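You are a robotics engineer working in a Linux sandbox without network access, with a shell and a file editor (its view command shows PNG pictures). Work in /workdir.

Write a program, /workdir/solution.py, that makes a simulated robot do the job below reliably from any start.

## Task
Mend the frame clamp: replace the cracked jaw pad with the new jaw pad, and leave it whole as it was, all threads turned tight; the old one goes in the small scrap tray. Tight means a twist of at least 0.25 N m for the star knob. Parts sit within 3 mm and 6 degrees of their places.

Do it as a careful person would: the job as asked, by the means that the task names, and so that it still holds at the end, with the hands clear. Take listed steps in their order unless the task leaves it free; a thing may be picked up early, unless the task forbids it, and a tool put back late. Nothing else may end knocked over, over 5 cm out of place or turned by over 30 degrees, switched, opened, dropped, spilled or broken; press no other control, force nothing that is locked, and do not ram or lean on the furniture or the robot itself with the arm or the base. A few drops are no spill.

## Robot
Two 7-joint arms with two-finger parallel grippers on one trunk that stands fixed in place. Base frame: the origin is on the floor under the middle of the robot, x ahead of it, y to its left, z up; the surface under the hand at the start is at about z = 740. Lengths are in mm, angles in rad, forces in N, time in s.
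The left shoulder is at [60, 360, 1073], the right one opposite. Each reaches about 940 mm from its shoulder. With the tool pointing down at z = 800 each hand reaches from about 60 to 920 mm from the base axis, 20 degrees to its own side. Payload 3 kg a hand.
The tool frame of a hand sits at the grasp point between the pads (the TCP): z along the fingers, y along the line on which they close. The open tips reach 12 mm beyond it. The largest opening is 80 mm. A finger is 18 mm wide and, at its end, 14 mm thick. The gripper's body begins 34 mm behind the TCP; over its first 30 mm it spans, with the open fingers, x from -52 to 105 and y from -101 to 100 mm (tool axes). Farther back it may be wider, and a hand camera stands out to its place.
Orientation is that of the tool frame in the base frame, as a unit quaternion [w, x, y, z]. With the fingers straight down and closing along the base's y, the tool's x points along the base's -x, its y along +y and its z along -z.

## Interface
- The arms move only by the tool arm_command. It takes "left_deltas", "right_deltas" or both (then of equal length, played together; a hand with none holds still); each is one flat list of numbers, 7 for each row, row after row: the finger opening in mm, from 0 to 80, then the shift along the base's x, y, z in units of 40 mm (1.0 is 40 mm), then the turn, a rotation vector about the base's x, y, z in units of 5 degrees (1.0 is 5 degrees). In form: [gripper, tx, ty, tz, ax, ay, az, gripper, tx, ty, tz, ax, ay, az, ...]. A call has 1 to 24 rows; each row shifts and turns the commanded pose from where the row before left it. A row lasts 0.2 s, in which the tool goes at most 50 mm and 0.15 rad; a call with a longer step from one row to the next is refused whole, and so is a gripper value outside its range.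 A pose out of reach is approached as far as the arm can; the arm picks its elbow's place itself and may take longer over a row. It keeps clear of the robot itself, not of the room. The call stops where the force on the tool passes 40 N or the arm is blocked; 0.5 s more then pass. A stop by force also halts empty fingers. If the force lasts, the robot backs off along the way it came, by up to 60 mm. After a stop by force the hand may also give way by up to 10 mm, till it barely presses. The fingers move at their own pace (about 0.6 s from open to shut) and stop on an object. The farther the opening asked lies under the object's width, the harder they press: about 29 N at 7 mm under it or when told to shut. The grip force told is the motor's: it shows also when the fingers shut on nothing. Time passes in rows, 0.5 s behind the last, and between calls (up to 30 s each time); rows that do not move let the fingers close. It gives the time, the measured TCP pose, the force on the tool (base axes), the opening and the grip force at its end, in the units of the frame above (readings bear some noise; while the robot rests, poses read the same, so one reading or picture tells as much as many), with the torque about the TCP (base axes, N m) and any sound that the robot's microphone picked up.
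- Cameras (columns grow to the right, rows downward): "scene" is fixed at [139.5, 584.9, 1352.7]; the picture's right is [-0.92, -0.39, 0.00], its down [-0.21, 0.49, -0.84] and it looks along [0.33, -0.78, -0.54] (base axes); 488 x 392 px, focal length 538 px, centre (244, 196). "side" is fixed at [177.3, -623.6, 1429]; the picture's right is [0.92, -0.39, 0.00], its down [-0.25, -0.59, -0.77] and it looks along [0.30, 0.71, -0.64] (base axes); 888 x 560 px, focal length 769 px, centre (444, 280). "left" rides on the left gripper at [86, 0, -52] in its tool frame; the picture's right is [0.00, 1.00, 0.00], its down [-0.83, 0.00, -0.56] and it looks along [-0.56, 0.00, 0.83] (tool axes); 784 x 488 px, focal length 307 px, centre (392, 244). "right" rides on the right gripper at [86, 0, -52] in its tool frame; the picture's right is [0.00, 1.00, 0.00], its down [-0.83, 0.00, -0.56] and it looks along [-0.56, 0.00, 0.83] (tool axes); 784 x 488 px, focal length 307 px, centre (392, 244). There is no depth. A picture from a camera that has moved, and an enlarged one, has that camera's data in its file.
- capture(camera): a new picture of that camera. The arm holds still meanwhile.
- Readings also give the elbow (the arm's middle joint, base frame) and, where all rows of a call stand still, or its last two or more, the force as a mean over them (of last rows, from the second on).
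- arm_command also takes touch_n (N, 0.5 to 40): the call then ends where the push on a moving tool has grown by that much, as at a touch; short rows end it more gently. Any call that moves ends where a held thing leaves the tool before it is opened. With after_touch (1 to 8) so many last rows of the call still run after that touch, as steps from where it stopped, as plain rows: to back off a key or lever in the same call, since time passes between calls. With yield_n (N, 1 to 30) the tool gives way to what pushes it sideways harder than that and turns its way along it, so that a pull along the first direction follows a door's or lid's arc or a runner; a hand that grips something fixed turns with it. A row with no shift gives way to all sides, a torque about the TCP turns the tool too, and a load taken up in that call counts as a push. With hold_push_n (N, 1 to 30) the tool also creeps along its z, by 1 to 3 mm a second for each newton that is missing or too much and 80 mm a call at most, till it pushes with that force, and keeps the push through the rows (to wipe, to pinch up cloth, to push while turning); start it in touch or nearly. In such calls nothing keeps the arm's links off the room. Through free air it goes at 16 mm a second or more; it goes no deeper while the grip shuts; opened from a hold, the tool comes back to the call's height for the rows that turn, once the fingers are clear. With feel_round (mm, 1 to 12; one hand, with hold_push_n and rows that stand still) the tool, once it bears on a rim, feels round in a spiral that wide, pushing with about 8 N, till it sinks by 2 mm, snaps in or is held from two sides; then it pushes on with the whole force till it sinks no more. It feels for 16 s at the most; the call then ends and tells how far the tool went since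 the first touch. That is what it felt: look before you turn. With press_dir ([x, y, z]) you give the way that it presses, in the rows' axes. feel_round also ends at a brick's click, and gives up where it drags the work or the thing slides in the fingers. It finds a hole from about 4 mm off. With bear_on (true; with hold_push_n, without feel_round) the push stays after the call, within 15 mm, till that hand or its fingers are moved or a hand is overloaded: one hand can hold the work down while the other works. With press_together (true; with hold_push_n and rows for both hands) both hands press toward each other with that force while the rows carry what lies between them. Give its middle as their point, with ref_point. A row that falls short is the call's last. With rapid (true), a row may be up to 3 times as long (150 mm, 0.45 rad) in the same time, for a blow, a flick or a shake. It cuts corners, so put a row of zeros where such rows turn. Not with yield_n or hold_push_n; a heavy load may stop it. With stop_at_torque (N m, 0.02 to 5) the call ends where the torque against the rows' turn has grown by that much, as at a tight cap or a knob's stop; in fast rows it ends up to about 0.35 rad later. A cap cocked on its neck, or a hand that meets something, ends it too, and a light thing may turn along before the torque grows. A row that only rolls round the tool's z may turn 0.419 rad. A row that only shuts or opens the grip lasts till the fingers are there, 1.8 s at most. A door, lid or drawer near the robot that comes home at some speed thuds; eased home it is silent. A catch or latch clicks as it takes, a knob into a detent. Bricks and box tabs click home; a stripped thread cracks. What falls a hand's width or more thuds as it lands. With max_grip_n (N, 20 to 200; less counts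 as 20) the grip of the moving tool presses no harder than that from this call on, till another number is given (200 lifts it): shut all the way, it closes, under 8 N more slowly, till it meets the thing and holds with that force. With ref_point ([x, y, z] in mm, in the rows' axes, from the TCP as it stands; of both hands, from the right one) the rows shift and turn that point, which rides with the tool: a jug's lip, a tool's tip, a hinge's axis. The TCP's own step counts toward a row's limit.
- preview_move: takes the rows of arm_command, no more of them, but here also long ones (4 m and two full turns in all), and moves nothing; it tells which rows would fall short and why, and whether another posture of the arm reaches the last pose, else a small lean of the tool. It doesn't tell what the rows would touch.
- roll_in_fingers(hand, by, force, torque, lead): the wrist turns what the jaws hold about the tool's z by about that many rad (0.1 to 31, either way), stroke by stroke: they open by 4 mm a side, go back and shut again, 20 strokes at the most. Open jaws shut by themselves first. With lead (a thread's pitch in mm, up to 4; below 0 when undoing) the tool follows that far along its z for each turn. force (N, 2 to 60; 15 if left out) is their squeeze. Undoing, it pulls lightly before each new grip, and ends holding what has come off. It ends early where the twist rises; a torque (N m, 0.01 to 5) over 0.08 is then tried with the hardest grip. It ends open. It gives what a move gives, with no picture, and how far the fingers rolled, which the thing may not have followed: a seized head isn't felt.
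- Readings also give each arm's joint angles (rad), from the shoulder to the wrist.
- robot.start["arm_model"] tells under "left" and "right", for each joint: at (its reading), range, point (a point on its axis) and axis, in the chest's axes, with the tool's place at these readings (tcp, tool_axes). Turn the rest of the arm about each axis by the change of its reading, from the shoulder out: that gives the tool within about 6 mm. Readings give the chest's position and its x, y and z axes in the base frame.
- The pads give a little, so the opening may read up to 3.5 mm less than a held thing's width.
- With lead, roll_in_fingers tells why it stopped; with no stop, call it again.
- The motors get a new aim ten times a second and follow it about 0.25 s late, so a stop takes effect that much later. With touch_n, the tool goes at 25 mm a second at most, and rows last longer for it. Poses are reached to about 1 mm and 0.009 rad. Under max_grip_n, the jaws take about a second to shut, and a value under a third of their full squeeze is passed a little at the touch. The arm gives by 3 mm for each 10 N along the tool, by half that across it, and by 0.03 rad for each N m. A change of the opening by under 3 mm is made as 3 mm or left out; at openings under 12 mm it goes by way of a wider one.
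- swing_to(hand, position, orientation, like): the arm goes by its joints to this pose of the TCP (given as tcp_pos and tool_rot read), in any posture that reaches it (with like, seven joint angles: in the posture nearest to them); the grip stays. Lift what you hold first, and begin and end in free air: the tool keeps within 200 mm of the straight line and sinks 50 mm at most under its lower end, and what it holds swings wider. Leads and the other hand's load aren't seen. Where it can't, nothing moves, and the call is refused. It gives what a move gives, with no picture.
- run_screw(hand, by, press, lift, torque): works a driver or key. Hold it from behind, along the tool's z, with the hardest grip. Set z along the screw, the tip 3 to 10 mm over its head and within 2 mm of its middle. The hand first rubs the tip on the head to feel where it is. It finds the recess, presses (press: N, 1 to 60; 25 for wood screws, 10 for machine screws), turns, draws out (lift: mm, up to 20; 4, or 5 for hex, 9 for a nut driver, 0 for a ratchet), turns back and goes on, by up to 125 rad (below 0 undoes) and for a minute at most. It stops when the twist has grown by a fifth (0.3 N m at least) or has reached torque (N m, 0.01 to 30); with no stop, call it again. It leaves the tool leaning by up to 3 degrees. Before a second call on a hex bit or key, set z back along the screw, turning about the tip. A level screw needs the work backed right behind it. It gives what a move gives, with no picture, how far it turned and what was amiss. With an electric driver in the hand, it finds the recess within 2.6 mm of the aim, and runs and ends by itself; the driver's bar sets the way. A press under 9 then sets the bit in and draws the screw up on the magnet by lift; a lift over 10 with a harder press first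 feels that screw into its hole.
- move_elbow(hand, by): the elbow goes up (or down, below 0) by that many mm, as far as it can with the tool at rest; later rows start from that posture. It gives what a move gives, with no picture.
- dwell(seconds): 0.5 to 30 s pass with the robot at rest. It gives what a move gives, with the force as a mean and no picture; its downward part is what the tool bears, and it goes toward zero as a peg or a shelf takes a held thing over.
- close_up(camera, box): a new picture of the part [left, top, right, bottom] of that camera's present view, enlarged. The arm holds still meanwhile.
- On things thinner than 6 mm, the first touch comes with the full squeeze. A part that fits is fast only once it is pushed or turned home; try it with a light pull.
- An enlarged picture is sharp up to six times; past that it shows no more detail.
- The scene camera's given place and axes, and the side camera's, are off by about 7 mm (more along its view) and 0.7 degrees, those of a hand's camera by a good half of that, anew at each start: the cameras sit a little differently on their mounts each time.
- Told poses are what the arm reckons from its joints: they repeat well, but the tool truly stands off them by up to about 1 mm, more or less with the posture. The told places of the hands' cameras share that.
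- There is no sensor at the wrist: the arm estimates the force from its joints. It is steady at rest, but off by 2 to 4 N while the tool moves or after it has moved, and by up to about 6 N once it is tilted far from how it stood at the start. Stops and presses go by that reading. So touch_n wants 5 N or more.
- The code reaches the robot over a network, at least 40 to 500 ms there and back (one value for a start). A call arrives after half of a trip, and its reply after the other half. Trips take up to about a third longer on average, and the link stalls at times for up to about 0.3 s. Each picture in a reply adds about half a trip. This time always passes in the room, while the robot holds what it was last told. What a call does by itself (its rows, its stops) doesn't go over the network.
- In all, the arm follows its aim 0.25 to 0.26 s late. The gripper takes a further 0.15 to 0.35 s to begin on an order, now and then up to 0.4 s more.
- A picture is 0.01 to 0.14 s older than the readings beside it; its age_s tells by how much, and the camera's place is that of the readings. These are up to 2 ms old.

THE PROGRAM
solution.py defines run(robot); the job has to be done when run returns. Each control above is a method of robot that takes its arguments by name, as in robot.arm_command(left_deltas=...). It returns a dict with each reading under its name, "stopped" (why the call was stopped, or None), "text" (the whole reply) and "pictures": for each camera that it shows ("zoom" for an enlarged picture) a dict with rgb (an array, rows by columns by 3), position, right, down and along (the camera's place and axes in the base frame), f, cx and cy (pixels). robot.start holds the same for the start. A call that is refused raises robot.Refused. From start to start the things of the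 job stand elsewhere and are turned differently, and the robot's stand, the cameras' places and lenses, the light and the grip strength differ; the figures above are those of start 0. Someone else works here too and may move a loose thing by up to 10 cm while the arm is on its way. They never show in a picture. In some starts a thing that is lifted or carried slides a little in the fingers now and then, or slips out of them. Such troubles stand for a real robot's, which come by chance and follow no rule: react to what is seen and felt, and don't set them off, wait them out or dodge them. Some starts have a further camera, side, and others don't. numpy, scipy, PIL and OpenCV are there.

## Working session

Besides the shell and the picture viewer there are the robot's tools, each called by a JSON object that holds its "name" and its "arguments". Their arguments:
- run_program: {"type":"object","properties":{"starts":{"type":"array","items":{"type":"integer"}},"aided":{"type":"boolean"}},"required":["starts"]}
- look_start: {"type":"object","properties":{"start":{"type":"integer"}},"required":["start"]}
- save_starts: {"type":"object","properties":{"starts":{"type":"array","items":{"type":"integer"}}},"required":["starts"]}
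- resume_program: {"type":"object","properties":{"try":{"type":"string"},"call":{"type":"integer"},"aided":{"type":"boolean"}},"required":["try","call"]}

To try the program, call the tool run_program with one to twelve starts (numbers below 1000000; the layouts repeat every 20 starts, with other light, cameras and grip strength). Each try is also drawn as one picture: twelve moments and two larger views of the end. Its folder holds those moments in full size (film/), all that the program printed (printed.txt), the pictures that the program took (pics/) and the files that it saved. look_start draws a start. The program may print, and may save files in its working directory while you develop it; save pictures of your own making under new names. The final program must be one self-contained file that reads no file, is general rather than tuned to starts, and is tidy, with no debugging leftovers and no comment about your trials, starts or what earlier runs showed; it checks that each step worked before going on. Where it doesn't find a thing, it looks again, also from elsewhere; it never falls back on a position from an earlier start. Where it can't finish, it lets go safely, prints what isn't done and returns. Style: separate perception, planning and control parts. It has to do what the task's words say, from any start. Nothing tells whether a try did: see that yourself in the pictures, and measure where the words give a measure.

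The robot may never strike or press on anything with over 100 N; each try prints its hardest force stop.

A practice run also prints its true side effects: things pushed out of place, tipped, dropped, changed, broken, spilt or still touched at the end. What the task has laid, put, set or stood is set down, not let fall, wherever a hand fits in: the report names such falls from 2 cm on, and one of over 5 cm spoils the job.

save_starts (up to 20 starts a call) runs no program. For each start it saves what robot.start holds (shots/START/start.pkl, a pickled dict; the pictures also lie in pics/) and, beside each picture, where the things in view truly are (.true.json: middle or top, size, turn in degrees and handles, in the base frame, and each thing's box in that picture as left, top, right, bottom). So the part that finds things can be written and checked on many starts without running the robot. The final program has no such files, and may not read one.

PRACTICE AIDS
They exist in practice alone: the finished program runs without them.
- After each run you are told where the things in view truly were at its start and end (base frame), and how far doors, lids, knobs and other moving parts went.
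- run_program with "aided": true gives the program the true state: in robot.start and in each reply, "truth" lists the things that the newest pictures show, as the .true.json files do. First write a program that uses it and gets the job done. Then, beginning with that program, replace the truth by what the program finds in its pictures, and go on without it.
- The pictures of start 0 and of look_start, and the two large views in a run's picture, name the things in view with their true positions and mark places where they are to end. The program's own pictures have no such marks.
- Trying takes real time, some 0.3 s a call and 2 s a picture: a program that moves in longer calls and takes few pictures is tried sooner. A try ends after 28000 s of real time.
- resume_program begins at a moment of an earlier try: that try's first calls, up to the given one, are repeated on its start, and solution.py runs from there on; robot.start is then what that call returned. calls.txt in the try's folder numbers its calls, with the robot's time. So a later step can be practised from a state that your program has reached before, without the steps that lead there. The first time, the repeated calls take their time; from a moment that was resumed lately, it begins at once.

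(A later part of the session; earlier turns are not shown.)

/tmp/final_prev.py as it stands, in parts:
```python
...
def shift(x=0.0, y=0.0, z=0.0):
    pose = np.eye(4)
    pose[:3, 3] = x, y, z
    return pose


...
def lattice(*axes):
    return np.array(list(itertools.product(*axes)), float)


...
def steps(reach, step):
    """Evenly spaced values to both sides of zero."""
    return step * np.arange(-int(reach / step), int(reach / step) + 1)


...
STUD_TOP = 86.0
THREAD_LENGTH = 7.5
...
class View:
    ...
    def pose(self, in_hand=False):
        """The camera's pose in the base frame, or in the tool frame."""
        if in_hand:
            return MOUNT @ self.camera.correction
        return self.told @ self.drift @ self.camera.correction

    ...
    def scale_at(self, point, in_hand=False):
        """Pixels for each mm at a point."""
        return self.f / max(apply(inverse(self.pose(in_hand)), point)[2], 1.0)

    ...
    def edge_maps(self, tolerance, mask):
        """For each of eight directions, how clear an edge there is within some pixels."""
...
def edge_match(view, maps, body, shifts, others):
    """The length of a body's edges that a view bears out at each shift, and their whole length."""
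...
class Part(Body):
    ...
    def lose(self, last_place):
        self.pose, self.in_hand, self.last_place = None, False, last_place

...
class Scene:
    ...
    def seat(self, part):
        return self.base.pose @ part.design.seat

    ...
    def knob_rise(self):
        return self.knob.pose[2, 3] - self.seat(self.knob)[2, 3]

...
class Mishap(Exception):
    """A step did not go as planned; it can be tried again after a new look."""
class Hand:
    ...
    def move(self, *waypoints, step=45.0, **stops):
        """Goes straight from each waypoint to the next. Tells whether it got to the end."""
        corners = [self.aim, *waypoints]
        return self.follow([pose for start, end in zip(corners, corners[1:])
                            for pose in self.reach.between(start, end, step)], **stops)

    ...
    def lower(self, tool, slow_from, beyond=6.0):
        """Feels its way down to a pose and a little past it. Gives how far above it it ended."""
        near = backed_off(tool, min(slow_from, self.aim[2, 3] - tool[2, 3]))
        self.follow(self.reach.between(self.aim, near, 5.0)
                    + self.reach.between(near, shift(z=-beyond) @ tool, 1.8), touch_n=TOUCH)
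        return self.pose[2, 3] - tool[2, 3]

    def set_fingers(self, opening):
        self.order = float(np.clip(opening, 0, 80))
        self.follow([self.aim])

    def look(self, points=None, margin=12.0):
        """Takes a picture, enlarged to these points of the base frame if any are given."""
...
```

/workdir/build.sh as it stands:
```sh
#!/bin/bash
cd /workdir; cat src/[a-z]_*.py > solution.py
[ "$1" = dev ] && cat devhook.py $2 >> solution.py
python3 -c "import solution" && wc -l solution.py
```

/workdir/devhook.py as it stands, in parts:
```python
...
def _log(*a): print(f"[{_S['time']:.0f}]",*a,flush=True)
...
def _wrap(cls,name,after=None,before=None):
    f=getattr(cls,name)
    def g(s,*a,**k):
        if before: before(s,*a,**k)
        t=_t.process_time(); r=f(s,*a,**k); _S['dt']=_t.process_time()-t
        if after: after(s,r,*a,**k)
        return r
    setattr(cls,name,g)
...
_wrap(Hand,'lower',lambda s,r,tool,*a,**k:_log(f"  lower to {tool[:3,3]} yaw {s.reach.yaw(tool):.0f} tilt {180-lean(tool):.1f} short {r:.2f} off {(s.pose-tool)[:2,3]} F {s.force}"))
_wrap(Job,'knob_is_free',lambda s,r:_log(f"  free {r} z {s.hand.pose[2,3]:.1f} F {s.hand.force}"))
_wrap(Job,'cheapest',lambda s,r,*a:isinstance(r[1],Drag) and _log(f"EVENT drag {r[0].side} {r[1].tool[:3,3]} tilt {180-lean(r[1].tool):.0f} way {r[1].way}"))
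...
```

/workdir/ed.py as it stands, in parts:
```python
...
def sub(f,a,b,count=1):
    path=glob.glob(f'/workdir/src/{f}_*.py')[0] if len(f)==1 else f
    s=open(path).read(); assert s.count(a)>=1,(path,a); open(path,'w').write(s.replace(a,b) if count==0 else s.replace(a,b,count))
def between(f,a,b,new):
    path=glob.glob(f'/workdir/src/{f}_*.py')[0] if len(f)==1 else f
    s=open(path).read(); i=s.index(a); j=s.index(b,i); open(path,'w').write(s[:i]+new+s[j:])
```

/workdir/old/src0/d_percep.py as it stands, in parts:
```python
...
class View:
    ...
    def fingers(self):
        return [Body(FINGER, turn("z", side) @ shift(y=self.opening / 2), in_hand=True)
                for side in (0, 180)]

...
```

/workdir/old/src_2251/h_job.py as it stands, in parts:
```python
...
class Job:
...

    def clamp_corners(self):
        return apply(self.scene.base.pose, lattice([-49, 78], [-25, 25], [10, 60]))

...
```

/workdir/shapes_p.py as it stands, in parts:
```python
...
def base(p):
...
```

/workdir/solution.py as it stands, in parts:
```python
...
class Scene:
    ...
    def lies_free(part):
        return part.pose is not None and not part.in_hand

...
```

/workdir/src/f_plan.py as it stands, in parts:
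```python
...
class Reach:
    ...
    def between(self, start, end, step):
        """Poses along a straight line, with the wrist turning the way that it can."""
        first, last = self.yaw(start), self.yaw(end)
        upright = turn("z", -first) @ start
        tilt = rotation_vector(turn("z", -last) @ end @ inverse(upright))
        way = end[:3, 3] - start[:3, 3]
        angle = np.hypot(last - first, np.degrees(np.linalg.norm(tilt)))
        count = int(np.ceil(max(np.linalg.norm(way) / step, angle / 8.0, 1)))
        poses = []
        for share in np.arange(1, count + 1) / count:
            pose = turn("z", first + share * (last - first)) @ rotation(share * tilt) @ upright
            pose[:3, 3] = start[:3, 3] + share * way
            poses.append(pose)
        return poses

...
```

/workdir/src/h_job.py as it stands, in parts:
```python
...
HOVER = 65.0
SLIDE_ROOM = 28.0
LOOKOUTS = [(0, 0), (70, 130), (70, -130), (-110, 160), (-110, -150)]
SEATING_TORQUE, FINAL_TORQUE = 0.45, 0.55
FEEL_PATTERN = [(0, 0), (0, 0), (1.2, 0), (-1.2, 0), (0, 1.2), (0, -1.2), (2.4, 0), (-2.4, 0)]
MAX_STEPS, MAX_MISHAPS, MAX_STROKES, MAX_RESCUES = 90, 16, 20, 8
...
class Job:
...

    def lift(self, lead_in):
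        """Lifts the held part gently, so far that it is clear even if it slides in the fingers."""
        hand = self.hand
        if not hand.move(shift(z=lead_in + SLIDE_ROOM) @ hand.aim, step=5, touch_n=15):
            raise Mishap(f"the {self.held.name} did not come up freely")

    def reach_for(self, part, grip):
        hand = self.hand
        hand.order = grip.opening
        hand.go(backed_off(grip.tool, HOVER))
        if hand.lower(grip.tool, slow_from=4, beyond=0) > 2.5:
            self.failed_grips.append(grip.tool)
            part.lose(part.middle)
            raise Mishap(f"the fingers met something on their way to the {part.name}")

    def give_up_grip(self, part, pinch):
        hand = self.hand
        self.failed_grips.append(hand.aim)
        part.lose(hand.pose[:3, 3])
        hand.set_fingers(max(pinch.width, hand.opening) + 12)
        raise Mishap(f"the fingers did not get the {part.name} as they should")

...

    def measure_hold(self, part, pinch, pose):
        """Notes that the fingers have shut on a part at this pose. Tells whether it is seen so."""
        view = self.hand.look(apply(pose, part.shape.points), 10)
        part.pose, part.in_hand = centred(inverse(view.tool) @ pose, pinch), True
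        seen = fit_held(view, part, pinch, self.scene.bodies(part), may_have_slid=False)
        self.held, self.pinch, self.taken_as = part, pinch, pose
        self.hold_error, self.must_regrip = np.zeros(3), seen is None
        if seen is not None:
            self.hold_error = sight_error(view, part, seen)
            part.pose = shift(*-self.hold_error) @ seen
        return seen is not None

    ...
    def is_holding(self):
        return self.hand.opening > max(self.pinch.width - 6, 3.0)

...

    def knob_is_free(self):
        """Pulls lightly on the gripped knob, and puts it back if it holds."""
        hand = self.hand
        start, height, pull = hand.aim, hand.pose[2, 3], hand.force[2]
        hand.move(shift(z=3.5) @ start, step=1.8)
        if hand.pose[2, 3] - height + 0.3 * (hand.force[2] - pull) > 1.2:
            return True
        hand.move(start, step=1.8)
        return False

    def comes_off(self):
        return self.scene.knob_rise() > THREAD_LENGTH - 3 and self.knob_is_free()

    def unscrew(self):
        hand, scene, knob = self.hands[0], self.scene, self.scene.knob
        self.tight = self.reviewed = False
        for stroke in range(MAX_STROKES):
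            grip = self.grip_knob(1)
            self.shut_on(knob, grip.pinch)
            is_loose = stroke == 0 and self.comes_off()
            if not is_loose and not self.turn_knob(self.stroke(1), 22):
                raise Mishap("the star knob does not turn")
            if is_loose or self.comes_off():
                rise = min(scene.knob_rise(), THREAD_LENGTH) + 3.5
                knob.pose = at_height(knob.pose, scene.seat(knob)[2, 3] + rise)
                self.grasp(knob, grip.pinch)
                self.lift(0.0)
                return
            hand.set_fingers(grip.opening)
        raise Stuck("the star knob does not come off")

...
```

```bash
cd /workdir && for s in 47 42 44 50; do echo == $s; grep -h PULL runs/044_start$s/log.txt | sed 's/PULL //' | cut -c1-170; done; grep -B8 -A12 "did not come up" runs/044_start50/log.txt | cut -c1-220
```

```text
== 47
[114] v19 rise 6.09 yaw 54 f0 2.1 len 620 [0.61 0.58 0.51 0.46 0.42 0.41 0.38 0.34 0.3  0.26]
[115] v20 h 4 dz 0.6 F -7.3 true [490.0, -17.0, 811.0] t0 best 0 [0.6  0.59 0.55 0.48 0.43 0.39 0.35 0.33 0.31 0.29]
[117] v21 h 6 dz 3.2 F -7.1 true [491.0, -17.0, 813.0] t0 best 3 [0.51 0.55 0.59 0.61 0.58 0.5  0.45 0.42 0.4  0.37]
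[118] v22 h 8 dz 5.9 F -7.5 true [490.0, -17.0, 818.0] t0 best 7 [0.31 0.35 0.38 0.44 0.48 0.51 0.56 0.59 0.57 0.55]
[130] v24 rise 6.95 yaw 54 f0 3.6 len 630 [0.6  0.56 0.49 0.44 0.41 0.4  0.38 0.35 0.31 0.26]
[132] v25 h 4 dz 0.8 F -7.5 true [491.0, -17.0, 811.0] t0 best 1 [0.56 0.58 0.55 0.48 0.43 0.39 0.37 0.37 0.36 0.33]
[133] v26 h 6 dz 3.3 F -8.6 true [491.0, -17.0, 814.0] t0 best 4 [0.38 0.43 0.51 0.59 0.61 0.57 0.5  0.46 0.43 0.4 ]
[134] v27 h 8 dz 5.3 F -8.4 true [491.0, -17.0, 815.0] t0 best 5 [0.32 0.34 0.37 0.43 0.52 0.6  0.59 0.55 0.48 0.44]
[146] v29 rise 7.84 yaw 54 f0 0.7 len 640 [0.6  0.58 0.5  0.45 0.42 0.39 0.35 0.33 0.3  0.27]
[147] v30 h 4 dz 3.4 F 1.9 true [490.0, -17.0, 810.0] t0 best 0 [0.61 0.58 0.52 0.47 0.43 0.42 0.4  0.36 0.32 0.27]
[148] v31 h 6 dz 5.6 F 1.4 true [490.0, -17.0, 810.0] t0 best 0 [0.62 0.59 0.53 0.48 0.44 0.42 0.4  0.37 0.33 0.28]
[150] v32 h 8 dz 7.6 F 0.5 true [490.0, -17.0, 810.0] t0 best 0 [0.61 0.59 0.52 0.47 0.44 0.43 0.42 0.4  0.36 0.3 ]
[154] lift v34 star knob len 795 F [-0.9  0.7  1.1] best 0 [0.66 0.62 0.58 0.51 0.45] far 0.42
[181] lift v39 thrust washer len 399 F [ 0.7 -1.   0.4] best 0 [0.8  0.77 0.7  0.62 0.56] far 0.58
[203] lift v44 upper jaw len 278 F [-0.7  0.   0.4] best 1 [0.61 0.61 0.61 0.59 0.58] far 0.58
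[224] lift v49 cracked jaw pad len 326 F [-1.2 -0.7  0.7] best 0 [0.65 0.58 0.5  0.43 0.5 ] far 0.52
[317] lift v69 star knob len 272 F [-1.1  0.8  0.7] best 0 [0.69 0.69 0.59 0.44 0.39] far 0.35
[334] v72 rise -1.00 yaw -226 f0 3.5 len 719 [0.59 0.58 0.53 0.49 0.44 0.38 0.35 0.31 0.29 0.26]
[335] v73 h 4 dz 0.1 F -7.1 true [490.0, -17.0, 810.0] t0 best 0 [0.61 0.58 0.54 0.48 0.44 0.42 0.38 0.33 0.28 0.26]
[337] v74 h 6 dz 2.2 F -8.5 true [490.0, -17.0, 812.0] t0 best 2 [0.52 0.59 0.6  0.57 0.51 0.45 0.43 0.39 0.35 0.3 ]
[338] v75 h 8 dz 4.5 F -7.8 true [490.0, -17.0, 814.0] t0 best 4 [0.35 0.42 0.49 0.55 0.59 0.56 0.52 0.47 0.42 0.36]
== 42
[120] v19 rise 6.12 yaw 56 f0 0.1 len 663 [0.58 0.56 0.51 0.43 0.36 0.32 0.32 0.3  0.28 0.24]
[121] v20 h 4 dz 0.4 F -6.7 true [590.0, -66.0, 810.0] t0 best 0 [0.58 0.55 0.5  0.42 0.35 0.31 0.3  0.29 0.27 0.25]
[123] v21 h 6 dz 1.8 F -9.4 true [590.0, -66.0, 813.0] t0 best 2 [0.48 0.56 0.59 0.57 0.53 0.46 0.41 0.37 0.34 0.31]
[124] v22 h 8 dz 5.9 F -10.8 true [591.0, -66.0, 818.0] t0 best 7 [0.25 0.25 0.27 0.29 0.35 0.43 0.52 0.57 0.57 0.53]
[137] v24 rise 6.99 yaw 56 f0 -1.6 len 683 [0.55 0.51 0.45 0.39 0.36 0.34 0.34 0.32 0.3  0.27]
[139] v25 h 4 dz 0.5 F -10.1 true [591.0, -66.0, 811.0] t0 best 0 [0.56 0.56 0.53 0.47 0.42 0.37 0.34 0.31 0.3  0.28]
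[140] v26 h 6 dz 3.7 F -10.2 true [591.0, -66.0, 814.0] t0 best 3 [0.43 0.48 0.53 0.57 0.57 0.51 0.45 0.4  0.37 0.33]
[142] v27 h 8 dz 4.8 F -10.5 true [591.0, -66.0, 815.0] t0 best 5 [0.37 0.42 0.48 0.53 0.56 0.57 0.53 0.46 0.42 0.37]
[154] v29 rise 7.85 yaw 56 f0 -0.4 len 671 [0.58 0.55 0.48 0.42 0.37 0.32 0.3  0.28 0.25 0.23]
[156] v30 h 4 dz 4.7 F -1.7 true [591.0, -67.0, 810.0] t0 best 0 [0.6  0.56 0.51 0.45 0.41 0.37 0.34 0.31 0.29 0.26]
[157] v31 h 6 dz 5.4 F -1.8 true [591.0, -67.0, 810.0] t0 best 0 [0.6  0.58 0.52 0.45 0.42 0.4  0.37 0.32 0.3  0.26]
[159] v32 h 8 dz 7.7 F -1.9 true [591.0, -67.0, 810.0] t0 best 0 [0.6  0.57 0.5  0.45 0.42 0.4  0.37 0.34 0.3  0.26]
[164] lift v34 star knob len 808 F [ 0.8  0.4 -1.3] best 0 [0.66 0.63 0.58 0.5  0.44] far 0.40
[190] lift v39 thrust washer len 413 F [ 0.6 -0.1 -1.7] best 0 [0.76 0.74 0.67 0.59 0.53] far 0.51
[215] lift v44 upper jaw len 340 F [ 0.9  0.2 -2.5] best 0 [0.6  0.6  0.57 0.55 0.54] far 0.52
[238] lift v49 cracked jaw pad len 440 F [ 0.1 -0.2 -3.1] best 0 [0.63 0.48 0.31 0.3  0.37] far 0.38
[337] lift v69 star knob len 109 F [ 0.9  0.2 -1. ] best 0 [0.77 0.72 0.71 0.7  0.69] far 0.67
[355] v72 rise -1.00 yaw -224 f0 2.5 len 728 [0.58 0.57 0.53 0.44 0.36 0.31 0.28 0.27 0.26 0.24]
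[357] v73 h 4 dz 0.3 F -7.5 true [592.0, -66.0, 810.0] t0 best 0 [0.6  0.58 0.53 0.46 0.38 0.32 0.28 0.27 0.27 0.25]
[359] v74 h 6 dz 2.1 F -9.3 true [592.0, -66.0, 812.0] t0 best 2 [0.53 0.58 0.58 0.55 0.45 0.36 0.3  0.27 0.27 0.27]
[360] v75 h 8 dz 4.8 F -9.1 true [592.0, -66.0, 815.0] t0 best 4 [0.42 0.47 0.51 0.55 0.58 0.57 0.53 0.43 0.33 0.29]
== 44
[121] v19 rise 6.12 yaw 69 f0 -0.1 len 610 [0.59 0.58 0.54 0.48 0.44 0.43 0.42 0.4  0.39 0.37]
[122] v20 h 4 dz 1.7 F -8.4 true [541.0, 132.0, 812.0] t1 best 2 [0.54 0.57 0.59 0.56 0.5  0.44 0.42 0.42 0.42 0.4 ]
[124] v21 h 6 dz 3.7 F -7.5 true [541.0, 132.0, 814.0] t1 best 5 [0.44 0.46 0.51 0.56 0.58 0.59 0.52 0.46 0.42 0.41]
[126] v22 h 8 dz 6.0 F -7.7 true [541.0, 133.0, 816.0] t1 best 6 [0.4  0.42 0.44 0.47 0.51 0.56 0.6  0.57 0.55 0.49]
[138] v24 rise 6.99 yaw 70 f0 0.9 len 544 [0.57 0.57 0.53 0.46 0.41 0.41 0.4  0.38 0.35 0.33]
[140] v25 h 4 dz 0.7 F -6.5 true [541.0, 133.0, 811.0] t0 best 2 [0.56 0.59 0.59 0.54 0.48 0.43 0.43 0.42 0.4  0.37]
[141] v26 h 6 dz 3.3 F -8.2 true [541.0, 132.0, 813.0] t0 best 4 [0.44 0.48 0.53 0.58 0.58 0.57 0.49 0.42 0.41 0.41]
[142] v27 h 8 dz 5.4 F -8.3 true [541.0, 133.0, 816.0] t0 best 6 [0.38 0.41 0.45 0.48 0.52 0.58 0.59 0.58 0.52 0.44]
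[155] v29 rise 7.88 yaw 69 f0 -0.5 len 633 [0.52 0.45 0.42 0.39 0.38 0.37 0.36 0.34 0.32 0.31]
[157] v30 h 4 dz 4.1 F 0.3 true [539.0, 133.0, 810.0] t0 best 0 [0.62 0.59 0.53 0.48 0.45 0.45 0.44 0.43 0.41 0.37]
[159] v31 h 6 dz 5.6 F 0.5 true [539.0, 133.0, 810.0] t0 best 0 [0.6  0.58 0.53 0.49 0.46 0.45 0.44 0.42 0.39 0.37]
[160] v32 h 8 dz 7.6 F 0.6 true [539.0, 133.0, 810.0] t0 best 0 [0.63 0.62 0.56 0.51 0.49 0.48 0.46 0.45 0.43 0.4 ]
[165] lift v34 star knob len 747 F [ 1.   2.7 -2.2] best 0 [0.66 0.65 0.59 0.53 0.48] far 0.46
[191] lift v39 thrust washer len 399 F [-0.3  1.5 -0.4] best 0 [0.8  0.77 0.7  0.63 0.58] far 0.53
[214] lift v44 upper jaw len 316 F [ 0.3  2.3 -0.3] best 1 [0.65 0.65 0.64 0.63 0.62] far 0.62
[237] lift v49 cracked jaw pad len 322 F [-0.6  1.3 -0.8] best 0 [0.65 0.58 0.46 0.38 0.46] far 0.49
[358] lift v73 star knob len 248 F [-1.2  0.9  0. ] best 0 [0.58 0.56 0.41 0.36 0.33] far 0.32
[376] v76 rise -1.00 yaw -210 f0 4.2 len 778 [0.64 0.6  0.47 0.34 0.29 0.27 0.26 0.24 0.22 0.21]
[377] v77 h 4 dz 0.1 F -6.3 true [539.0, 133.0, 810.0] t0 best 0 [0.63 0.6  0.54 0.48 0.39 0.31 0.27 0.25 0.22 0.21]
[379] v78 h 6 dz 2.8 F -7.6 true [539.0, 133.0, 813.0] t0 best 3 [0.44 0.53 0.61 0.62 0.57 0.51 0.41 0.33 0.27 0.25]
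[380] v79 h 8 dz 4.6 F -7.6 true [539.0, 133.0, 815.0] t0 best 5 [0.31 0.35 0.41 0.51 0.6  0.6  0.56 0.51 0.44 0.35]
== 50
[135] v23 rise 6.16 yaw 65 f0 1.5 len 612 [0.61 0.55 0.48 0.44 0.42 0.41 0.41 0.38 0.35 0.33]
[136] v24 h 4 dz 0.4 F -7.5 true [640.0, 33.0, 811.0] t0 best 1 [0.59 0.6  0.58 0.5  0.44 0.4  0.38 0.37 0.34 0.3 ]
[138] v25 h 6 dz 3.6 F -7.9 true [640.0, 33.0, 813.0] t0 best 3 [0.47 0.51 0.57 0.61 0.59 0.56 0.5  0.45 0.42 0.39]
[139] v26 h 8 dz 4.9 F -7.7 true [640.0, 32.0, 815.0] t0 best 5 [0.41 0.44 0.48 0.53 0.58 0.59 0.58 0.52 0.48 0.45]
[151] v28 rise 7.03 yaw 66 f0 -0.5 len 640 [0.62 0.58 0.53 0.48 0.46 0.44 0.42 0.4  0.37 0.35]
[153] v29 h 4 dz 0.5 F -8.7 true [640.0, 33.0, 811.0] t0 best 1 [0.61 0.62 0.59 0.52 0.48 0.46 0.44 0.42 0.39 0.36]
[154] v30 h 6 dz 3.2 F -9.5 true [640.0, 33.0, 813.0] t0 best 3 [0.49 0.54 0.59 0.62 0.6  0.53 0.49 0.46 0.45 0.44]
[155] v31 h 8 dz 5.4 F -9.5 true [640.0, 33.0, 815.0] t0 best 5 [0.41 0.44 0.48 0.52 0.58 0.61 0.61 0.55 0.5  0.48]
[167] v33 rise 7.91 yaw 65 f0 1.1 len 625 [0.55 0.55 0.52 0.45 0.41 0.38 0.37 0.35 0.33 0.31]
[169] v34 h 4 dz 4.6 F -0.4 true [639.0, 33.0, 810.0] t0 best 1 [0.55 0.55 0.53 0.48 0.43 0.4  0.39 0.37 0.35 0.31]
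[170] v35 h 6 dz 6.3 F -0.6 true [639.0, 33.0, 810.0] t0 best 1 [0.54 0.55 0.52 0.47 0.42 0.4  0.39 0.37 0.35 0.32]
[171] v36 h 8 dz 8.4 F -0.5 true [639.0, 33.0, 810.0] t0 best 1 [0.54 0.54 0.53 0.47 0.42 0.4  0.39 0.37 0.34 0.31]
[176] lift v38 star knob len 805 F [-1.2  0.  -1. ] best 0 [0.56 0.55 0.53 0.49 0.44] far 0.40
[201] lift v43 thrust washer len 645 F [-1.9 -0.3 -0.2] best 1 [0.59 0.59 0.58 0.56 0.53] far 0.51
[223] lift v48 upper jaw len 293 F [-1.2  0.2 -0.9] best 0 [0.66 0.64 0.63 0.61 0.58] far 0.59
[246] lift v53 cracked jaw pad len 357 F [ 0.1 -1.  -0.1] best 0 [0.68 0.54 0.35 0.34 0.37] far 0.45
[460] lift v92 star knob len 182 F [-0.9 -2.2 -0.9] best 0 [0.64 0.62 0.42 0.31 0.28] far 0.29
[478] v95 rise -1.00 yaw -214 f0 2.5 len 761 [0.58 0.57 0.5  0.43 0.34 0.3  0.31 0.29 0.27 0.26]
[479] v96 h 4 dz 0.2 F -7.4 true [640.0, 34.0, 810.0] t0 best 0 [0.62 0.57 0.5  0.41 0.33 0.31 0.31 0.29 0.27 0.25]
[481] v97 h 6 dz 2.4 F -9.3 true [640.0, 33.0, 812.0] t1 best 2 [0.45 0.55 0.58 0.54 0.48 0.43 0.38 0.32 0.29 0.28]
[482] v98 h 8 dz 4.7 F -9.6 true [640.0, 33.0, 815.0] t1 best 4 [0.34 0.4  0.49 0.56 0.59 0.54 0.49 0.42 0.35 0.3 ]
[391]   v77 confirm upper jaw True sup [0.89] like 0.94 [639.78  33.34 809.89] yaw 90.3 lean 2.0 | true-est [0.22 0.66 0.11] yaw -90.0 tilt 2
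[391] == take thrust washer seat (after call 225)
[391]   grip left [ 570.71 -101.63  762.41] yaw -90 tilt 0 open 46 cost 0.0 cpu 0.2
[393]   v78 confirm thrust washer True sup [0.92] like 0.97 [ 570.53 -101.63  751.91] yaw 90.3 lean 0.0 | true-est [ 0.47 -0.37  0.09] yaw -88.0 tilt 0
[393]   grip left [ 570.53 -101.63  762.41] yaw -90 tilt 0 open 46 cost 0.0 cpu 0.2
[398]   lower to [ 570.53 -101.63  762.41] yaw -90 tilt 0.0 short 0.95 off [-0.76 -0.89] F [-1.3 -1.4  1.7]
[400]   v79 held thrust washer sup [0.93] w 28.3 change [ 0.63 -0.1  -0.66] rot [ 0.27  0.46 -0.01] [ 569.91 -101.    752.57] yaw 90.2 lean 0.5 | true-est [ 0.09 -1.   -0.57] yaw -88.0 tilt 1
[402]    c232 {'touch_n': 15} p=[570.3, -101.2, 782.2] w=19.5 F=[-2.3, -0.9, 0.4] T=[0.26, -0.24, -0.09] stop=row 5 (left held thing left the tool; the comman 
Trying again: the thrust washer did not come up freely.
[402] == recover (after call 232)
[402] EVENT lost thrust washer at [ 570.5  -101.7   782.24] w 19.5
[402] EVENT landed thrust washer [570.0, -104.0, 752.0] t0 yaw -90.0
[404] == search thrust washer (after call 234)
[419] EVENT v81-84 examine thrust washer at [ 577.34 -101.91  751.91] True [ 570.17 -103.95  751.89] yaw -167.6 lean 0.7 | true-est [-0.17 -0.05  0.11] yaw -90.0 tilt 0 cpu 4.1
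[419] == take thrust washer seat (after call 243)
[419]   grip left [ 570.19 -103.94  762.39] yaw -78 tilt 0 open 46 cost 0.4 cpu 0.2
[428]   v85 confirm thrust washer True sup [0.93] like 0.96 [ 570.01 -103.92  751.89] yaw -167.6 lean 0.7 | true-est [-0.01 -0.08  0.11] yaw -90.0 tilt 0
[428]   grip left [ 570.03 -103.92  762.39] yaw -78 tilt 0 open 46 cost 0.1 cpu 0.2
[433]   lower to [ 570.03 -103.92  762.39] yaw -78 tilt 0.1 short -0.27 off [ 0.24 -0.82] F [-1.6 -1.3  0.9]
[434]   v86 held thrust washer sup [0.91] w 28.1 change [ 0.9   0.28 -0.22] rot [ 0.   -0.35 -0.  ] [ 570.41 -102.91  752.12] yaw -167.6 lean 0.3 | true-est [-0.41 -1.09 -0.12] yaw -90.0 tilt 0
[436] == put thrust washer seat (after call 250)
```

```bash
cd /workdir && grep -h "'touch_n': 15" runs/*/log.txt | sed 's/.*w=/w=/' | cut -c1-130 | awk '{k=$0; sub(/.*stop=/,"",k); sub(/row [0-9]+/,"",k); c[substr(k,1,30)]++} END{for(x in c) print c[x],x}'; grep "'touch_n': 15" runs/*/log.txt | grep -v "held thing" | cut -c1-220; cat ed.py; grep -n "SPAN\|WRIST_PLAY" src/*.py | head -20
```

```text
5  (left held thing left the too
import glob
def sub(f,a,b,count=1):
    path=glob.glob(f'/workdir/src/{f}_*.py')[0] if len(f)==1 else f
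    s=open(path).read(); assert s.count(a)>=1,(path,a); open(path,'w').write(s.replace(a,b) if count==0 else s.replace(a,b,count))
def between(f,a,b,new):
    path=glob.glob(f'/workdir/src/{f}_*.py')[0] if len(f)==1 else f
    s=open(path).read(); i=s.index(a); j=s.index(b,i); open(path,'w').write(s[:i]+new+s[j:])
src/f_plan.py:6:    SPAN = 797.0
src/f_plan.py:7:    WRIST_PLAY = 140.0
src/f_plan.py:31:        while self.span(tool) > self.SPAN - 40:
src/f_plan.py:39:        possible = (self.span(tools) < self.SPAN) & (wrist < self.WRIST_PLAY) & (tilt < max_tilt)
src/f_plan.py:375:    return min((grip for grip in grips if abs(reach.wrist_turn(grip.tool)) < reach.WRIST_PLAY),
src/f_plan.py:381:    return about(axis_point, turn("z", reach.WRIST_PLAY - 4 - reach.wrist_turn(tool))) @ tool
src/h_job.py:545:        return way * Reach.WRIST_PLAY - self.hand.reach.wrist_turn(self.hand.aim)
```

```bash
cd /workdir && cat > /tmp/e1.py <<'EOF'
from ed import *
sub('e','''    def clamp_corners(self):''','''    def clamp_rise(self, view, most):
        """How far above its place on the board a view shows the clamp, up to about `most` mm."""
        bodies = [self.base, *filter(self.is_fitted, self.parts[:-1])]
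        shifts = lattice(steps(1, 0.5), steps(1, 0.5), np.arange(most + 2))
        maps = view.edge_maps(0.8 * view.scale_at(self.base.middle), True)
        matched = sum(edge_match(view, maps, body, shifts, self.bodies(body))[0] for body in bodies)
        return shifts[matched.argmax(), 2]

    def clamp_corners(self):''')
sub('f','''    WRIST_PLAY = 140.0
''','''    WRIST_PLAY = 140.0
    SINK_STEP = 12.0
''')
sub('f','''        """Poses along a straight line, with the wrist turning the way that it can."""''',
'''        """Poses along a straight line, sinking gently, with the wrist turning the way it can."""''')
sub('f','''        count = int(np.ceil(max(np.linalg.norm(way) / step, angle / 8.0, 1)))''',
'''        count = int(np.ceil(max(np.linalg.norm(way) / step, -way[2] / self.SINK_STEP, angle / 8, 1)))''')
sub('h','''SLIDE_ROOM = 28.0
''','''SLIDE_ROOM = 28.0
TRIAL_LIFT = 9.0
HEAVIER_THAN_PARTS = 5.0
''')
between('h','''    def lift(self, lead_in):''','''    def reach_for(''','''    def feels_heavy(self):
        return self.hand.force[2] < -HEAVIER_THAN_PARTS

    def clamp_came_along(self, height):
        """Whether the clamp, which is light and stands loose, is seen to hang from the hand."""
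        return self.scene.clamp_rise(self.hand.look(self.scene.clamp_corners(), 6), height) > 2.5

    def lift(self, lead_in):
        """Lifts the held part gently, so far that it is clear even if it slides in the fingers."""
        hand, part, start = self.hand, self.held, self.hand.aim
        height = lead_in + SLIDE_ROOM
        through = hand.move(shift(z=height) @ start, step=5, touch_n=15)
        if not self.is_holding():
            raise Mishap(f"the {part.name} slipped out")
        if not through or lead_in and self.feels_heavy() and self.clamp_came_along(height):
            hand.lower(start, slow_from=TRIAL_LIFT, beyond=0)
            self.give_up_grip(part, self.pinch, f"the {part.name} did not come up freely")

''')
between('h','''    def give_up_grip(''','''    def measure_hold(''','''    def give_up_grip(self, part, pinch, reason):
        hand = self.hand
        self.failed_grips.append(hand.aim)
        part.lose(hand.pose[:3, 3])
        self.held = None
        hand.set_fingers(max(pinch.width, hand.opening) + 12)
        raise Mishap(reason)

    def shut_on(self, part, pinch):
        self.hand.set_fingers(pinch.width - 10)
        if not max(pinch.width - 4, 3) < self.hand.opening < pinch.width + 3:
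            self.give_up_grip(part, pinch, f"the fingers did not get the {part.name}")

    def grasp(self, part, pinch):
        self.shut_on(part, pinch)
        if not self.measure_hold(part, pinch, part.pose):
            self.give_up_grip(part, pinch, f"the {part.name} is not seen between the fingers")

''')
between('h','''    def knob_is_free(''','''    def unscrew(''','''    def knob_is_free(self):
        """Pulls lightly on the gripped knob, and puts it back if it holds."""
        hand, start = self.hand, self.hand.aim
        hand.move(shift(z=4) @ start, step=2)
        if not self.feels_heavy():
            hand.move(shift(z=TRIAL_LIFT) @ start, step=2)
            if not self.clamp_came_along(TRIAL_LIFT):
                return True
        hand.move(start, step=2)
        return False

    def comes_off(self, doubt):
        """Tries the knob if, give or take `doubt` mm, it has come to the end of its thread."""
        return self.scene.knob_rise() > THREAD_LENGTH - doubt and self.knob_is_free()

''')
sub('h','''            is_loose = stroke == 0 and self.comes_off()''','''            is_loose = stroke == 0 and self.comes_off(3.0)''')
sub('h','''            if is_loose or self.comes_off():
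                rise = min(scene.knob_rise(), THREAD_LENGTH) + 3.5
''','''            if is_loose or self.comes_off(0.4):
                rise = min(scene.knob_rise(), THREAD_LENGTH) + TRIAL_LIFT
''')
sub('h','''                self.lift(0.0)
''','''                self.lift(STUD_TOP - scene.seat(knob)[2, 3] + scene.level - THREAD_LENGTH)
''')
EOF
PYTHONPATH=.:$PYTHONPATH python3 /tmp/e1.py && grep -n "lead_in" src/h_job.py
```

```text
280:        lead_in = part.design.lead_in if self.scene.on_clamp(part) else 0.0
283:        self.lift(lead_in)
292:    def lift(self, lead_in):
295:        height = lead_in + SLIDE_ROOM
299:        if not through or lead_in and self.feels_heavy() and self.clamp_came_along(height):
474:        entry = part.design.lead_in - THREAD_LENGTH * (part is scene.knob)
```

```bash
cd /workdir && cat > /tmp/e1.py <<'EOF'
from ed import *
sub('h','''                self.lift(STUD_TOP - scene.seat(knob)[2, 3] + scene.level - THREAD_LENGTH)
''','''                self.lift(0.0)
''')
sub('devhook.py','''_wrap(Job,'knob_is_free',''','''_wrap(Job,'feels_heavy',lambda s,r:_log(f"  heavy {r} F {s.hand.force[2]} rise {s.scene.knob_rise() if s.scene.lies_free(s.scene.knob) else -1:.2f}"))
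_wrap(Scene,'clamp_rise',lambda s,r,v,m:_log(("EVENT" if r>2.5 else " ")+f" v{v.n} clamp rise {r} of {m}"))
_wrap(Job,'knob_is_free',''')
EOF
PYTHONPATH=.:$PYTHONPATH python3 /tmp/e1.py && ./build.sh && awk 'length>100' solution.py; ./build.sh dev chaos.py && sed -i 's/^SEED=0/SEED=0/' solution.py; sed -n '/def knob_is_free/,/def nip_up/p' src/h_job.py
```

```text
2294 solution.py
        count = int(np.ceil(max(np.linalg.norm(way) / step, -way[2] / self.SINK_STEP, angle / 8, 1)))
2439 solution.py
    def knob_is_free(self):
        """Pulls lightly on the gripped knob, and puts it back if it holds."""
        hand, start = self.hand, self.hand.aim
        hand.move(shift(z=4) @ start, step=2)
        if not self.feels_heavy():
            hand.move(shift(z=TRIAL_LIFT) @ start, step=2)
            if not self.clamp_came_along(TRIAL_LIFT):
                return True
        hand.move(start, step=2)
        return False

    def comes_off(self, doubt):
        """Tries the knob if, give or take `doubt` mm, it has come to the end of its thread."""
        return self.scene.knob_rise() > THREAD_LENGTH - doubt and self.knob_is_free()

    def unscrew(self):
        hand, scene, knob = self.hands[0], self.scene, self.scene.knob
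        self.tight = self.reviewed = False
        for stroke in range(MAX_STROKES):
            grip = self.grip_knob(1)
            self.shut_on(knob, grip.pinch)
            is_loose = stroke == 0 and self.comes_off(3.0)
            if not is_loose and not self.turn_knob(self.stroke(1), 22):
                raise Mishap("the star knob does not turn")
            if is_loose or self.comes_off(0.4):
                rise = min(scene.knob_rise(), THREAD_LENGTH) + TRIAL_LIFT
                knob.pose = at_height(knob.pose, scene.seat(knob)[2, 3] + rise)
                self.grasp(knob, grip.pinch)
                self.lift(0.0)
                return
            hand.set_fingers(grip.opening)
        raise Stuck("the star knob does not come off")

    def start_thread(self):
        """Turns the held knob on the stud, and lets go of it if it has caught."""
        hand, knob = self.hand, self.scene.knob
        axis, stroke = (hand.aim @ knob.pose)[:3, 3], self.stroke(-1)
        hand.move(shift(z=-1) @ hand.aim)
        hand.follow(helix(hand.aim, axis, stroke, PITCH, 15), stop_at_torque=SEATING_TORQUE)
        hand.move(shift(z=1) @ hand.aim)
        if self.knob_is_free():
            return False
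        self.let_go(knob, 66, self.scene.seat(knob)[2, 3] + THREAD_LENGTH + PITCH * stroke / 360)
        knob.pose = settled(knob, knob.pose[2, 3])
        return True

    def nip_up(self):
```

```bash
cd /workdir && cat > /tmp/e1.py <<'EOF'
from ed import *
sub('f','''        count = int(np.ceil(max(np.linalg.norm(way) / step, -way[2] / self.SINK_STEP, angle / 8, 1)))''',
'''        rows = max(np.linalg.norm(way) / step, -way[2] / self.SINK_STEP, angle / 8.0, 1)
        count = int(np.ceil(rows))''')
EOF
PYTHONPATH=.:$PYTHONPATH python3 /tmp/e1.py && ./build.sh && awk 'length>100' solution.py; ./build.sh dev chaos.py
```

```text
2295 solution.py
2440 solution.py
```

{"name": "run_program", "arguments": {"starts": [32,22,28,47,35,36,37,38], "aided": true}}

```text
start 32: the program ran to its end; ended at 980 s after 447 calls; force stops 1, the hardest at 40 N; side effects: none; picture: runs/045_start32/film.png
truly, at the start (base frame, mm): new jaw pad middle [455.0, 128.0, 764.0], turned 102.0 degrees; clamp upper jaw middle [540.0, -67.0, 810.0], turned -90.0 degrees; thrust washer middle [540.0, -81.0, 822.0], turned -90.0 degrees; star knob middle [539.0, -81.0, 839.0], turned -90.0 degrees; cracked jaw pad middle [540.0, -30.0, 784.0], turned -90.0 degrees; clamp scrap top [570.0, -285.0, 753.0], turned -90.0 degrees; small scrap tray middle [570.0, -285.0, 763.0], turned -90.0 degrees; clamp lower jaw middle [540.0, -103.0, 792.0], turned -90.0 degrees; folded green t-shirt middle [724.0, -594.0, 769.0], turned -89.0 degrees; frame clamp kit board middle [495.0, -80.0, 751.0], turned -90.0 degrees; frame clamp leaflet middle [808.0, -176.0, 873.0], turned -93.0 degrees; folded green t-shirt middle [741.0, -589.0, 749.0], turned -91.0 degrees
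truly, at the end (base frame, mm): new jaw pad middle [540.0, -30.0, 784.0], turned 89.0 degrees; clamp upper jaw middle [538.0, -67.0, 810.0], turned -89.0 degrees; thrust washer middle [540.0, -81.0, 822.0], turned -91.0 degrees; star knob middle [538.0, -80.0, 839.0], turned -116.0 degrees; cracked jaw pad middle [568.0, -285.0, 768.0], turned -44.0 degrees; clamp scrap top [570.0, -285.0, 753.0], turned -90.0 degrees; green crew t-shirt middle [694.0, 459.0, 797.0], its own corners (two of the hem, then the upper outer ends) [[603.0, 495.0, 746.0], [642.0, 465.0, 745.0], [587.0, 370.0, 754.0], [605.0, 430.0, 745.0]], the middle of its top edge [732.0, 454.0, 841.0], 11% lying open; small scrap tray middle [570.0, -285.0, 763.0], turned -90.0 degrees; shirt basket middle [690.0, 460.0, 762.0], turned 90.0 degrees
Trying again: the star knob is not seen between the fingers.
Trying again: chaos.
Trying again: chaos.
The clamp is mended and the cracked pad is in the scrap tray.

start 22: the program ran to its end; ended at 642 s after 341 calls; force stops 0; side effects: none; picture: runs/045_start22/film.png
truly, at the start (base frame, mm): new jaw pad middle [497.0, 148.0, 764.0], turned 159.0 degrees; clamp upper jaw middle [590.0, -67.0, 810.0], turned -90.0 degrees; thrust washer middle [590.0, -81.0, 822.0], turned -90.0 degrees; star knob middle [589.0, -81.0, 839.0], turned -90.0 degrees; cracked jaw pad middle [590.0, -30.0, 784.0], turned -90.0 degrees; clamp scrap top [620.0, -285.0, 753.0], turned -90.0 degrees; green crew t-shirt middle [744.0, 459.0, 797.0], its own corners (two of the hem, then the upper outer ends) [[652.0, 495.0, 746.0], [691.0, 465.0, 745.0], [636.0, 370.0, 754.0], [655.0, 430.0, 745.0]], the middle of its top edge [782.0,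 454.0, 841.0], 11% lying open; small scrap tray middle [620.0, -285.0, 763.0], turned -90.0 degrees; shirt basket middle [740.0, 460.0, 762.0], turned 90.0 degrees; clamp lower jaw middle [590.0, -103.0, 792.0], turned -90.0 degrees; frame clamp kit board middle [545.0, -80.0, 751.0], turned -90.0 degrees
truly, at the end (base frame, mm): new jaw pad middle [590.0, -28.0, 784.0], turned 90.0 degrees; clamp upper jaw middle [589.0, -65.0, 810.0], turned -90.0 degrees; thrust washer middle [545.0, -144.0, 752.0], turned -90.0 degrees; star knob middle [482.0, -78.0, 763.0], turned 114.0 degrees; cracked jaw pad middle [619.0, -285.0, 768.0], turned -30.0 degrees; clamp scrap top [620.0, -285.0, 753.0], turned -90.0 degrees
Trying again: chaos.
Trying again: chaos.
Stopping: no hand can take the thrust washer where it lies.
Not done: the thrust washer is not in its place; the star knob is not in its place; the star knob has not been tightened.

start 28: the program ran to its end; ended at 567 s after 319 calls; force stops 0; side effects: none; picture: runs/045_start28/film.png
truly, at the start (base frame, mm): new jaw pad middle [484.0, 210.0, 764.0], turned -127.0 degrees; clamp upper jaw middle [490.0, 83.0, 810.0], turned -90.0 degrees; thrust washer middle [490.0, 69.0, 822.0], turned -90.0 degrees; star knob middle [488.0, 69.0, 839.0], turned -90.0 degrees; cracked jaw pad middle [490.0, 120.0, 784.0], turned -90.0 degrees; clamp scrap top [520.0, -135.0, 753.0], turned -90.0 degrees; small scrap tray middle [520.0, -135.0, 763.0], turned -90.0 degrees; frame clamp leaflet middle [771.0, -7.0, 873.0], turned -101.0 degrees; clamp lower jaw middle [490.0, 47.0, 792.0], turned -90.0 degrees; frame clamp kit board middle [445.0, 70.0, 751.0], turned -90.0 degrees
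truly, at the end (base frame, mm): new jaw pad middle [491.0, 121.0, 784.0], turned -90.0 degrees; clamp upper jaw middle [491.0, 84.0, 810.0], turned -91.0 degrees; thrust washer middle [491.0, 70.0, 822.0], turned 47.0 degrees; star knob middle [490.0, 68.0, 839.0], turned -15.0 degrees; cracked jaw pad middle [522.0, -135.0, 768.0], turned -135.0 degrees; clamp scrap top [520.0, -135.0, 753.0], turned -90.0 degrees; green crew t-shirt middle [644.0, 609.0, 797.0], its own corners (two of the hem, then the upper outer ends) [[552.0, 645.0, 746.0], [591.0, 615.0, 745.0], [536.0, 520.0, 754.0], [555.0, 580.0, 745.0]], the middle of its top edge [682.0, 604.0, 841.0], 11% lying open; folded green t-shirt middle [674.0, -444.0, 769.0], turned -89.0 degrees; shirt basket middle [640.0, 610.0, 762.0], turned 90.0 degrees; folded green t-shirt middle [691.0, -439.0, 749.0], turned -91.0 degrees
Trying again: chaos.
Trying again: chaos.
The clamp is mended and the cracked pad is in the scrap tray.

start 47: the program ran to its end; ended at 673 s after 348 calls; force stops 0; side effects: none; picture: runs/045_start47/film.png
truly, at the start (base frame, mm): new jaw pad middle [441.0, 174.0, 764.0], turned 139.0 degrees; clamp upper jaw middle [490.0, -17.0, 810.0], turned -90.0 degrees; thrust washer middle [490.0, -31.0, 822.0], turned -90.0 degrees; star knob middle [489.0, -31.0, 839.0], turned -90.0 degrees; cracked jaw pad middle [490.0, 20.0, 784.0], turned -90.0 degrees; clamp scrap top [520.0, -235.0, 753.0], turned -90.0 degrees; small scrap tray middle [520.0, -235.0, 763.0], turned -90.0 degrees; frame clamp leaflet middle [789.0, -5.0, 873.0], turned -88.0 degrees; clamp lower jaw middle [490.0, -53.0, 792.0], turned -90.0 degrees; frame clamp kit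 board middle [445.0, -30.0, 751.0], turned -90.0 degrees; green crew t-shirt middle [644.0, 509.0, 797.0], its own corners (two of the hem, then the upper outer ends) [[552.0, 545.0, 746.0], [591.0, 515.0, 745.0], [536.0, 420.0, 754.0], [555.0, 480.0, 745.0]], the middle of its top edge [682.0, 504.0, 841.0], 11% lying open; folded green t-shirt middle [674.0, -544.0, 769.0], turned -89.0 degrees; folded green t-shirt middle [691.0, -539.0, 749.0], turned -91.0 degrees; shirt basket middle [640.0, 510.0, 762.0], turned 90.0 degrees
truly, at the end (base frame, mm): new jaw pad middle [490.0, 21.0, 784.0], turned 89.0 degrees; clamp upper jaw middle [490.0, -16.0, 810.0], turned -90.0 degrees; thrust washer middle [490.0, -31.0, 822.0], turned -95.0 degrees; star knob middle [489.0, -32.0, 839.0], turned -13.0 degrees; cracked jaw pad middle [520.0, -233.0, 768.0], turned -134.0 degrees; clamp scrap top [520.0, -235.0, 753.0], turned -90.0 degrees; green crew t-shirt middle [644.0, 509.0, 797.0], its own corners (two of the hem, then the upper outer ends) [[552.0, 545.0, 746.0], [591.0, 515.0, 745.0], [536.0, 420.0, 754.0], [555.0, 480.0, 745.0]], the middle of its top edge [682.0, 504.0, 841.0], 11% lying open; shirt basket middle [640.0, 510.0, 762.0], turned 90.0 degrees; folded green t-shirt middle [674.0, -544.0, 769.0], turned -89.0 degrees; folded green t-shirt middle [691.0, -539.0, 749.0], turned -91.0 degrees; small scrap tray middle [520.0, -235.0, 763.0], turned -90.0 degrees
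Trying again: chaos.
Trying again: chaos.
The clamp is mended and the cracked pad is in the scrap tray.

start 35: the program ran to its end; ended at 697 s after 386 calls; force stops 0; side effects: none; picture: runs/045_start35/film.png
truly, at the start (base frame, mm): new jaw pad middle [566.0, 265.0, 764.0], turned -99.0 degrees; clamp upper jaw middle [640.0, 133.0, 810.0], turned -90.0 degrees; thrust washer middle [640.0, 119.0, 822.0], turned -90.0 degrees; star knob middle [638.0, 119.0, 839.0], turned -90.0 degrees; cracked jaw pad middle [640.0, 170.0, 784.0], turned -90.0 degrees; clamp scrap top [670.0, -85.0, 753.0], turned -90.0 degrees; frame clamp kit board middle [595.0, 120.0, 751.0], turned -90.0 degrees; clamp lower jaw middle [640.0, 97.0, 792.0], turned -90.0 degrees; small scrap tray middle [670.0, -85.0, 763.0], turned -90.0 degrees
truly, at the end (base frame, mm): new jaw pad middle [640.0, 171.0, 784.0], turned 89.0 degrees; clamp upper jaw middle [640.0, 133.0, 810.0], turned -91.0 degrees; thrust washer middle [639.0, 119.0, 822.0], turned -167.0 degrees; star knob middle [639.0, 120.0, 839.0], turned -138.0 degrees; cracked jaw pad middle [670.0, -83.0, 768.0], turned -45.0 degrees; clamp scrap top [670.0, -85.0, 753.0], turned -90.0 degrees
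Trying again: chaos.
Trying again: chaos.
The clamp is mended and the cracked pad is in the scrap tray.

start 36: the program ran to its end; ended at 616 s after 349 calls; force stops 0; side effects: none; picture: runs/045_start36/film.png
truly, at the start (base frame, mm): new jaw pad middle [517.0, 179.0, 764.0], turned -17.0 degrees; clamp upper jaw middle [590.0, 33.0, 810.0], turned -90.0 degrees; thrust washer middle [590.0, 19.0, 822.0], turned -90.0 degrees; star knob middle [589.0, 19.0, 839.0], turned -90.0 degrees; cracked jaw pad middle [590.0, 70.0, 784.0], turned -90.0 degrees; clamp scrap top [620.0, -185.0, 753.0], turned -90.0 degrees; small scrap tray middle [620.0, -185.0, 763.0], turned -90.0 degrees; clamp lower jaw middle [590.0, -3.0, 792.0], turned -90.0 degrees; frame clamp kit board middle [545.0, 20.0, 751.0], turned -90.0 degrees; frame clamp leaflet middle [847.0, 16.0, 873.0], turned -87.0 degrees; green crew t-shirt middle [744.0, 559.0, 797.0], its own corners (two of the hem, then the upper outer ends) [[652.0, 595.0, 746.0], [691.0, 565.0, 745.0], [636.0, 470.0, 754.0], [655.0, 530.0, 745.0]], the middle of its top edge [782.0, 554.0, 841.0], 11% lying open
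truly, at the end (base frame, mm): new jaw pad middle [590.0, 70.0, 784.0], turned -90.0 degrees; clamp upper jaw middle [589.0, 33.0, 810.0], turned -90.0 degrees; thrust washer middle [590.0, 18.0, 822.0], turned -16.0 degrees; star knob middle [590.0, 18.0, 839.0], turned -9.0 degrees; cracked jaw pad middle [621.0, -183.0, 768.0], turned -45.0 degrees; clamp scrap top [620.0, -185.0, 753.0], turned -90.0 degrees
Trying again: chaos.
Trying again: chaos.
The clamp is mended and the cracked pad is in the scrap tray.

start 37: the program ran to its end; ended at 591 s after 355 calls; force stops 0; side effects: none; picture: runs/045_start37/film.png
truly, at the start (base frame, mm): new jaw pad middle [511.0, -1.0, 764.0], turned 3.0 degrees; clamp upper jaw middle [590.0, -67.0, 810.0], turned -90.0 degrees; thrust washer middle [590.0, -81.0, 822.0], turned -90.0 degrees; star knob middle [589.0, -81.0, 839.0], turned -90.0 degrees; cracked jaw pad middle [590.0, -30.0, 784.0], turned -90.0 degrees; clamp scrap top [620.0, -285.0, 753.0], turned -90.0 degrees; small scrap tray middle [620.0, -285.0, 763.0], turned -90.0 degrees; clamp lower jaw middle [590.0, -103.0, 792.0], turned -90.0 degrees; frame clamp kit board middle [545.0, -80.0, 751.0], turned -90.0 degrees; green crew t-shirt middle [744.0, 459.0, 797.0], its own corners (two of the hem, then the upper outer ends) [[653.0, 495.0, 746.0], [692.0, 465.0, 745.0], [637.0, 370.0, 754.0], [655.0, 430.0, 745.0]], the middle of its top edge [782.0, 454.0, 841.0], 11% lying open; frame clamp leaflet middle [882.0, -78.0, 873.0], turned -102.0 degrees; shirt basket middle [740.0, 460.0, 762.0], turned 90.0 degrees
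truly, at the end (base frame, mm): new jaw pad middle [591.0, -31.0, 784.0], turned -91.0 degrees; clamp upper jaw middle [590.0, -68.0, 810.0], turned -91.0 degrees; thrust washer middle [590.0, -82.0, 822.0], turned -88.0 degrees; star knob middle [588.0, -81.0, 839.0], turned -80.0 degrees; cracked jaw pad middle [623.0, -286.0, 768.0], turned -135.0 degrees; clamp scrap top [620.0, -285.0, 753.0], turned -90.0 degrees
Trying again: chaos.
Trying again: chaos.
The clamp is mended and the cracked pad is in the scrap tray.

start 38: the program ran to its end; ended at 717 s after 382 calls; force stops 0; side effects: none; picture: runs/045_start38/film.png
truly, at the start (base frame, mm): new jaw pad middle [522.0, 157.0, 764.0], turned -134.0 degrees; clamp upper jaw middle [540.0, 33.0, 810.0], turned -90.0 degrees; thrust washer middle [540.0, 19.0, 822.0], turned -90.0 degrees; star knob middle [539.0, 19.0, 839.0], turned -90.0 degrees; cracked jaw pad middle [540.0, 70.0, 784.0], turned -90.0 degrees; clamp scrap top [570.0, -185.0, 753.0], turned -90.0 degrees; small scrap tray middle [570.0, -185.0, 763.0], turned -90.0 degrees; clamp lower jaw middle [540.0, -3.0, 792.0], turned -90.0 degrees; frame clamp kit board middle [495.0, 20.0, 751.0], turned -90.0 degrees; frame clamp leaflet middle [791.0, 52.0, 873.0], turned -91.0 degrees; folded green t-shirt middle [724.0, -494.0, 769.0], turned -89.0 degrees; folded green t-shirt middle [741.0, -489.0, 749.0], turned -91.0 degrees; green crew t-shirt middle [694.0, 559.0, 797.0], its own corners (two of the hem, then the upper outer ends) [[602.0, 595.0, 746.0], [641.0, 565.0, 745.0], [586.0, 470.0, 754.0], [605.0, 530.0, 745.0]], the middle of its top edge [732.0, 554.0, 841.0], 11% lying open
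truly, at the end (base frame, mm): new jaw pad middle [540.0, 72.0, 784.0], turned -91.0 degrees; clamp upper jaw middle [539.0, 34.0, 810.0], turned -90.0 degrees; thrust washer middle [539.0, 20.0, 822.0], turned -87.0 degrees; star knob middle [540.0, 18.0, 839.0], turned 27.0 degrees; cracked jaw pad middle [569.0, -183.0, 768.0], turned -135.0 degrees; clamp scrap top [570.0, -185.0, 753.0], turned -90.0 degrees; green crew t-shirt middle [694.0, 559.0, 797.0], its own corners (two of the hem, then the upper outer ends) [[602.0, 595.0, 746.0], [641.0, 565.0, 745.0], [586.0, 470.0, 754.0], [605.0, 530.0, 745.0]], the middle of its top edge [732.0, 554.0, 841.0], 11% lying open
Trying again: chaos.
Trying again: chaos.
The clamp is mended and the cracked pad is in the scrap tray.
```

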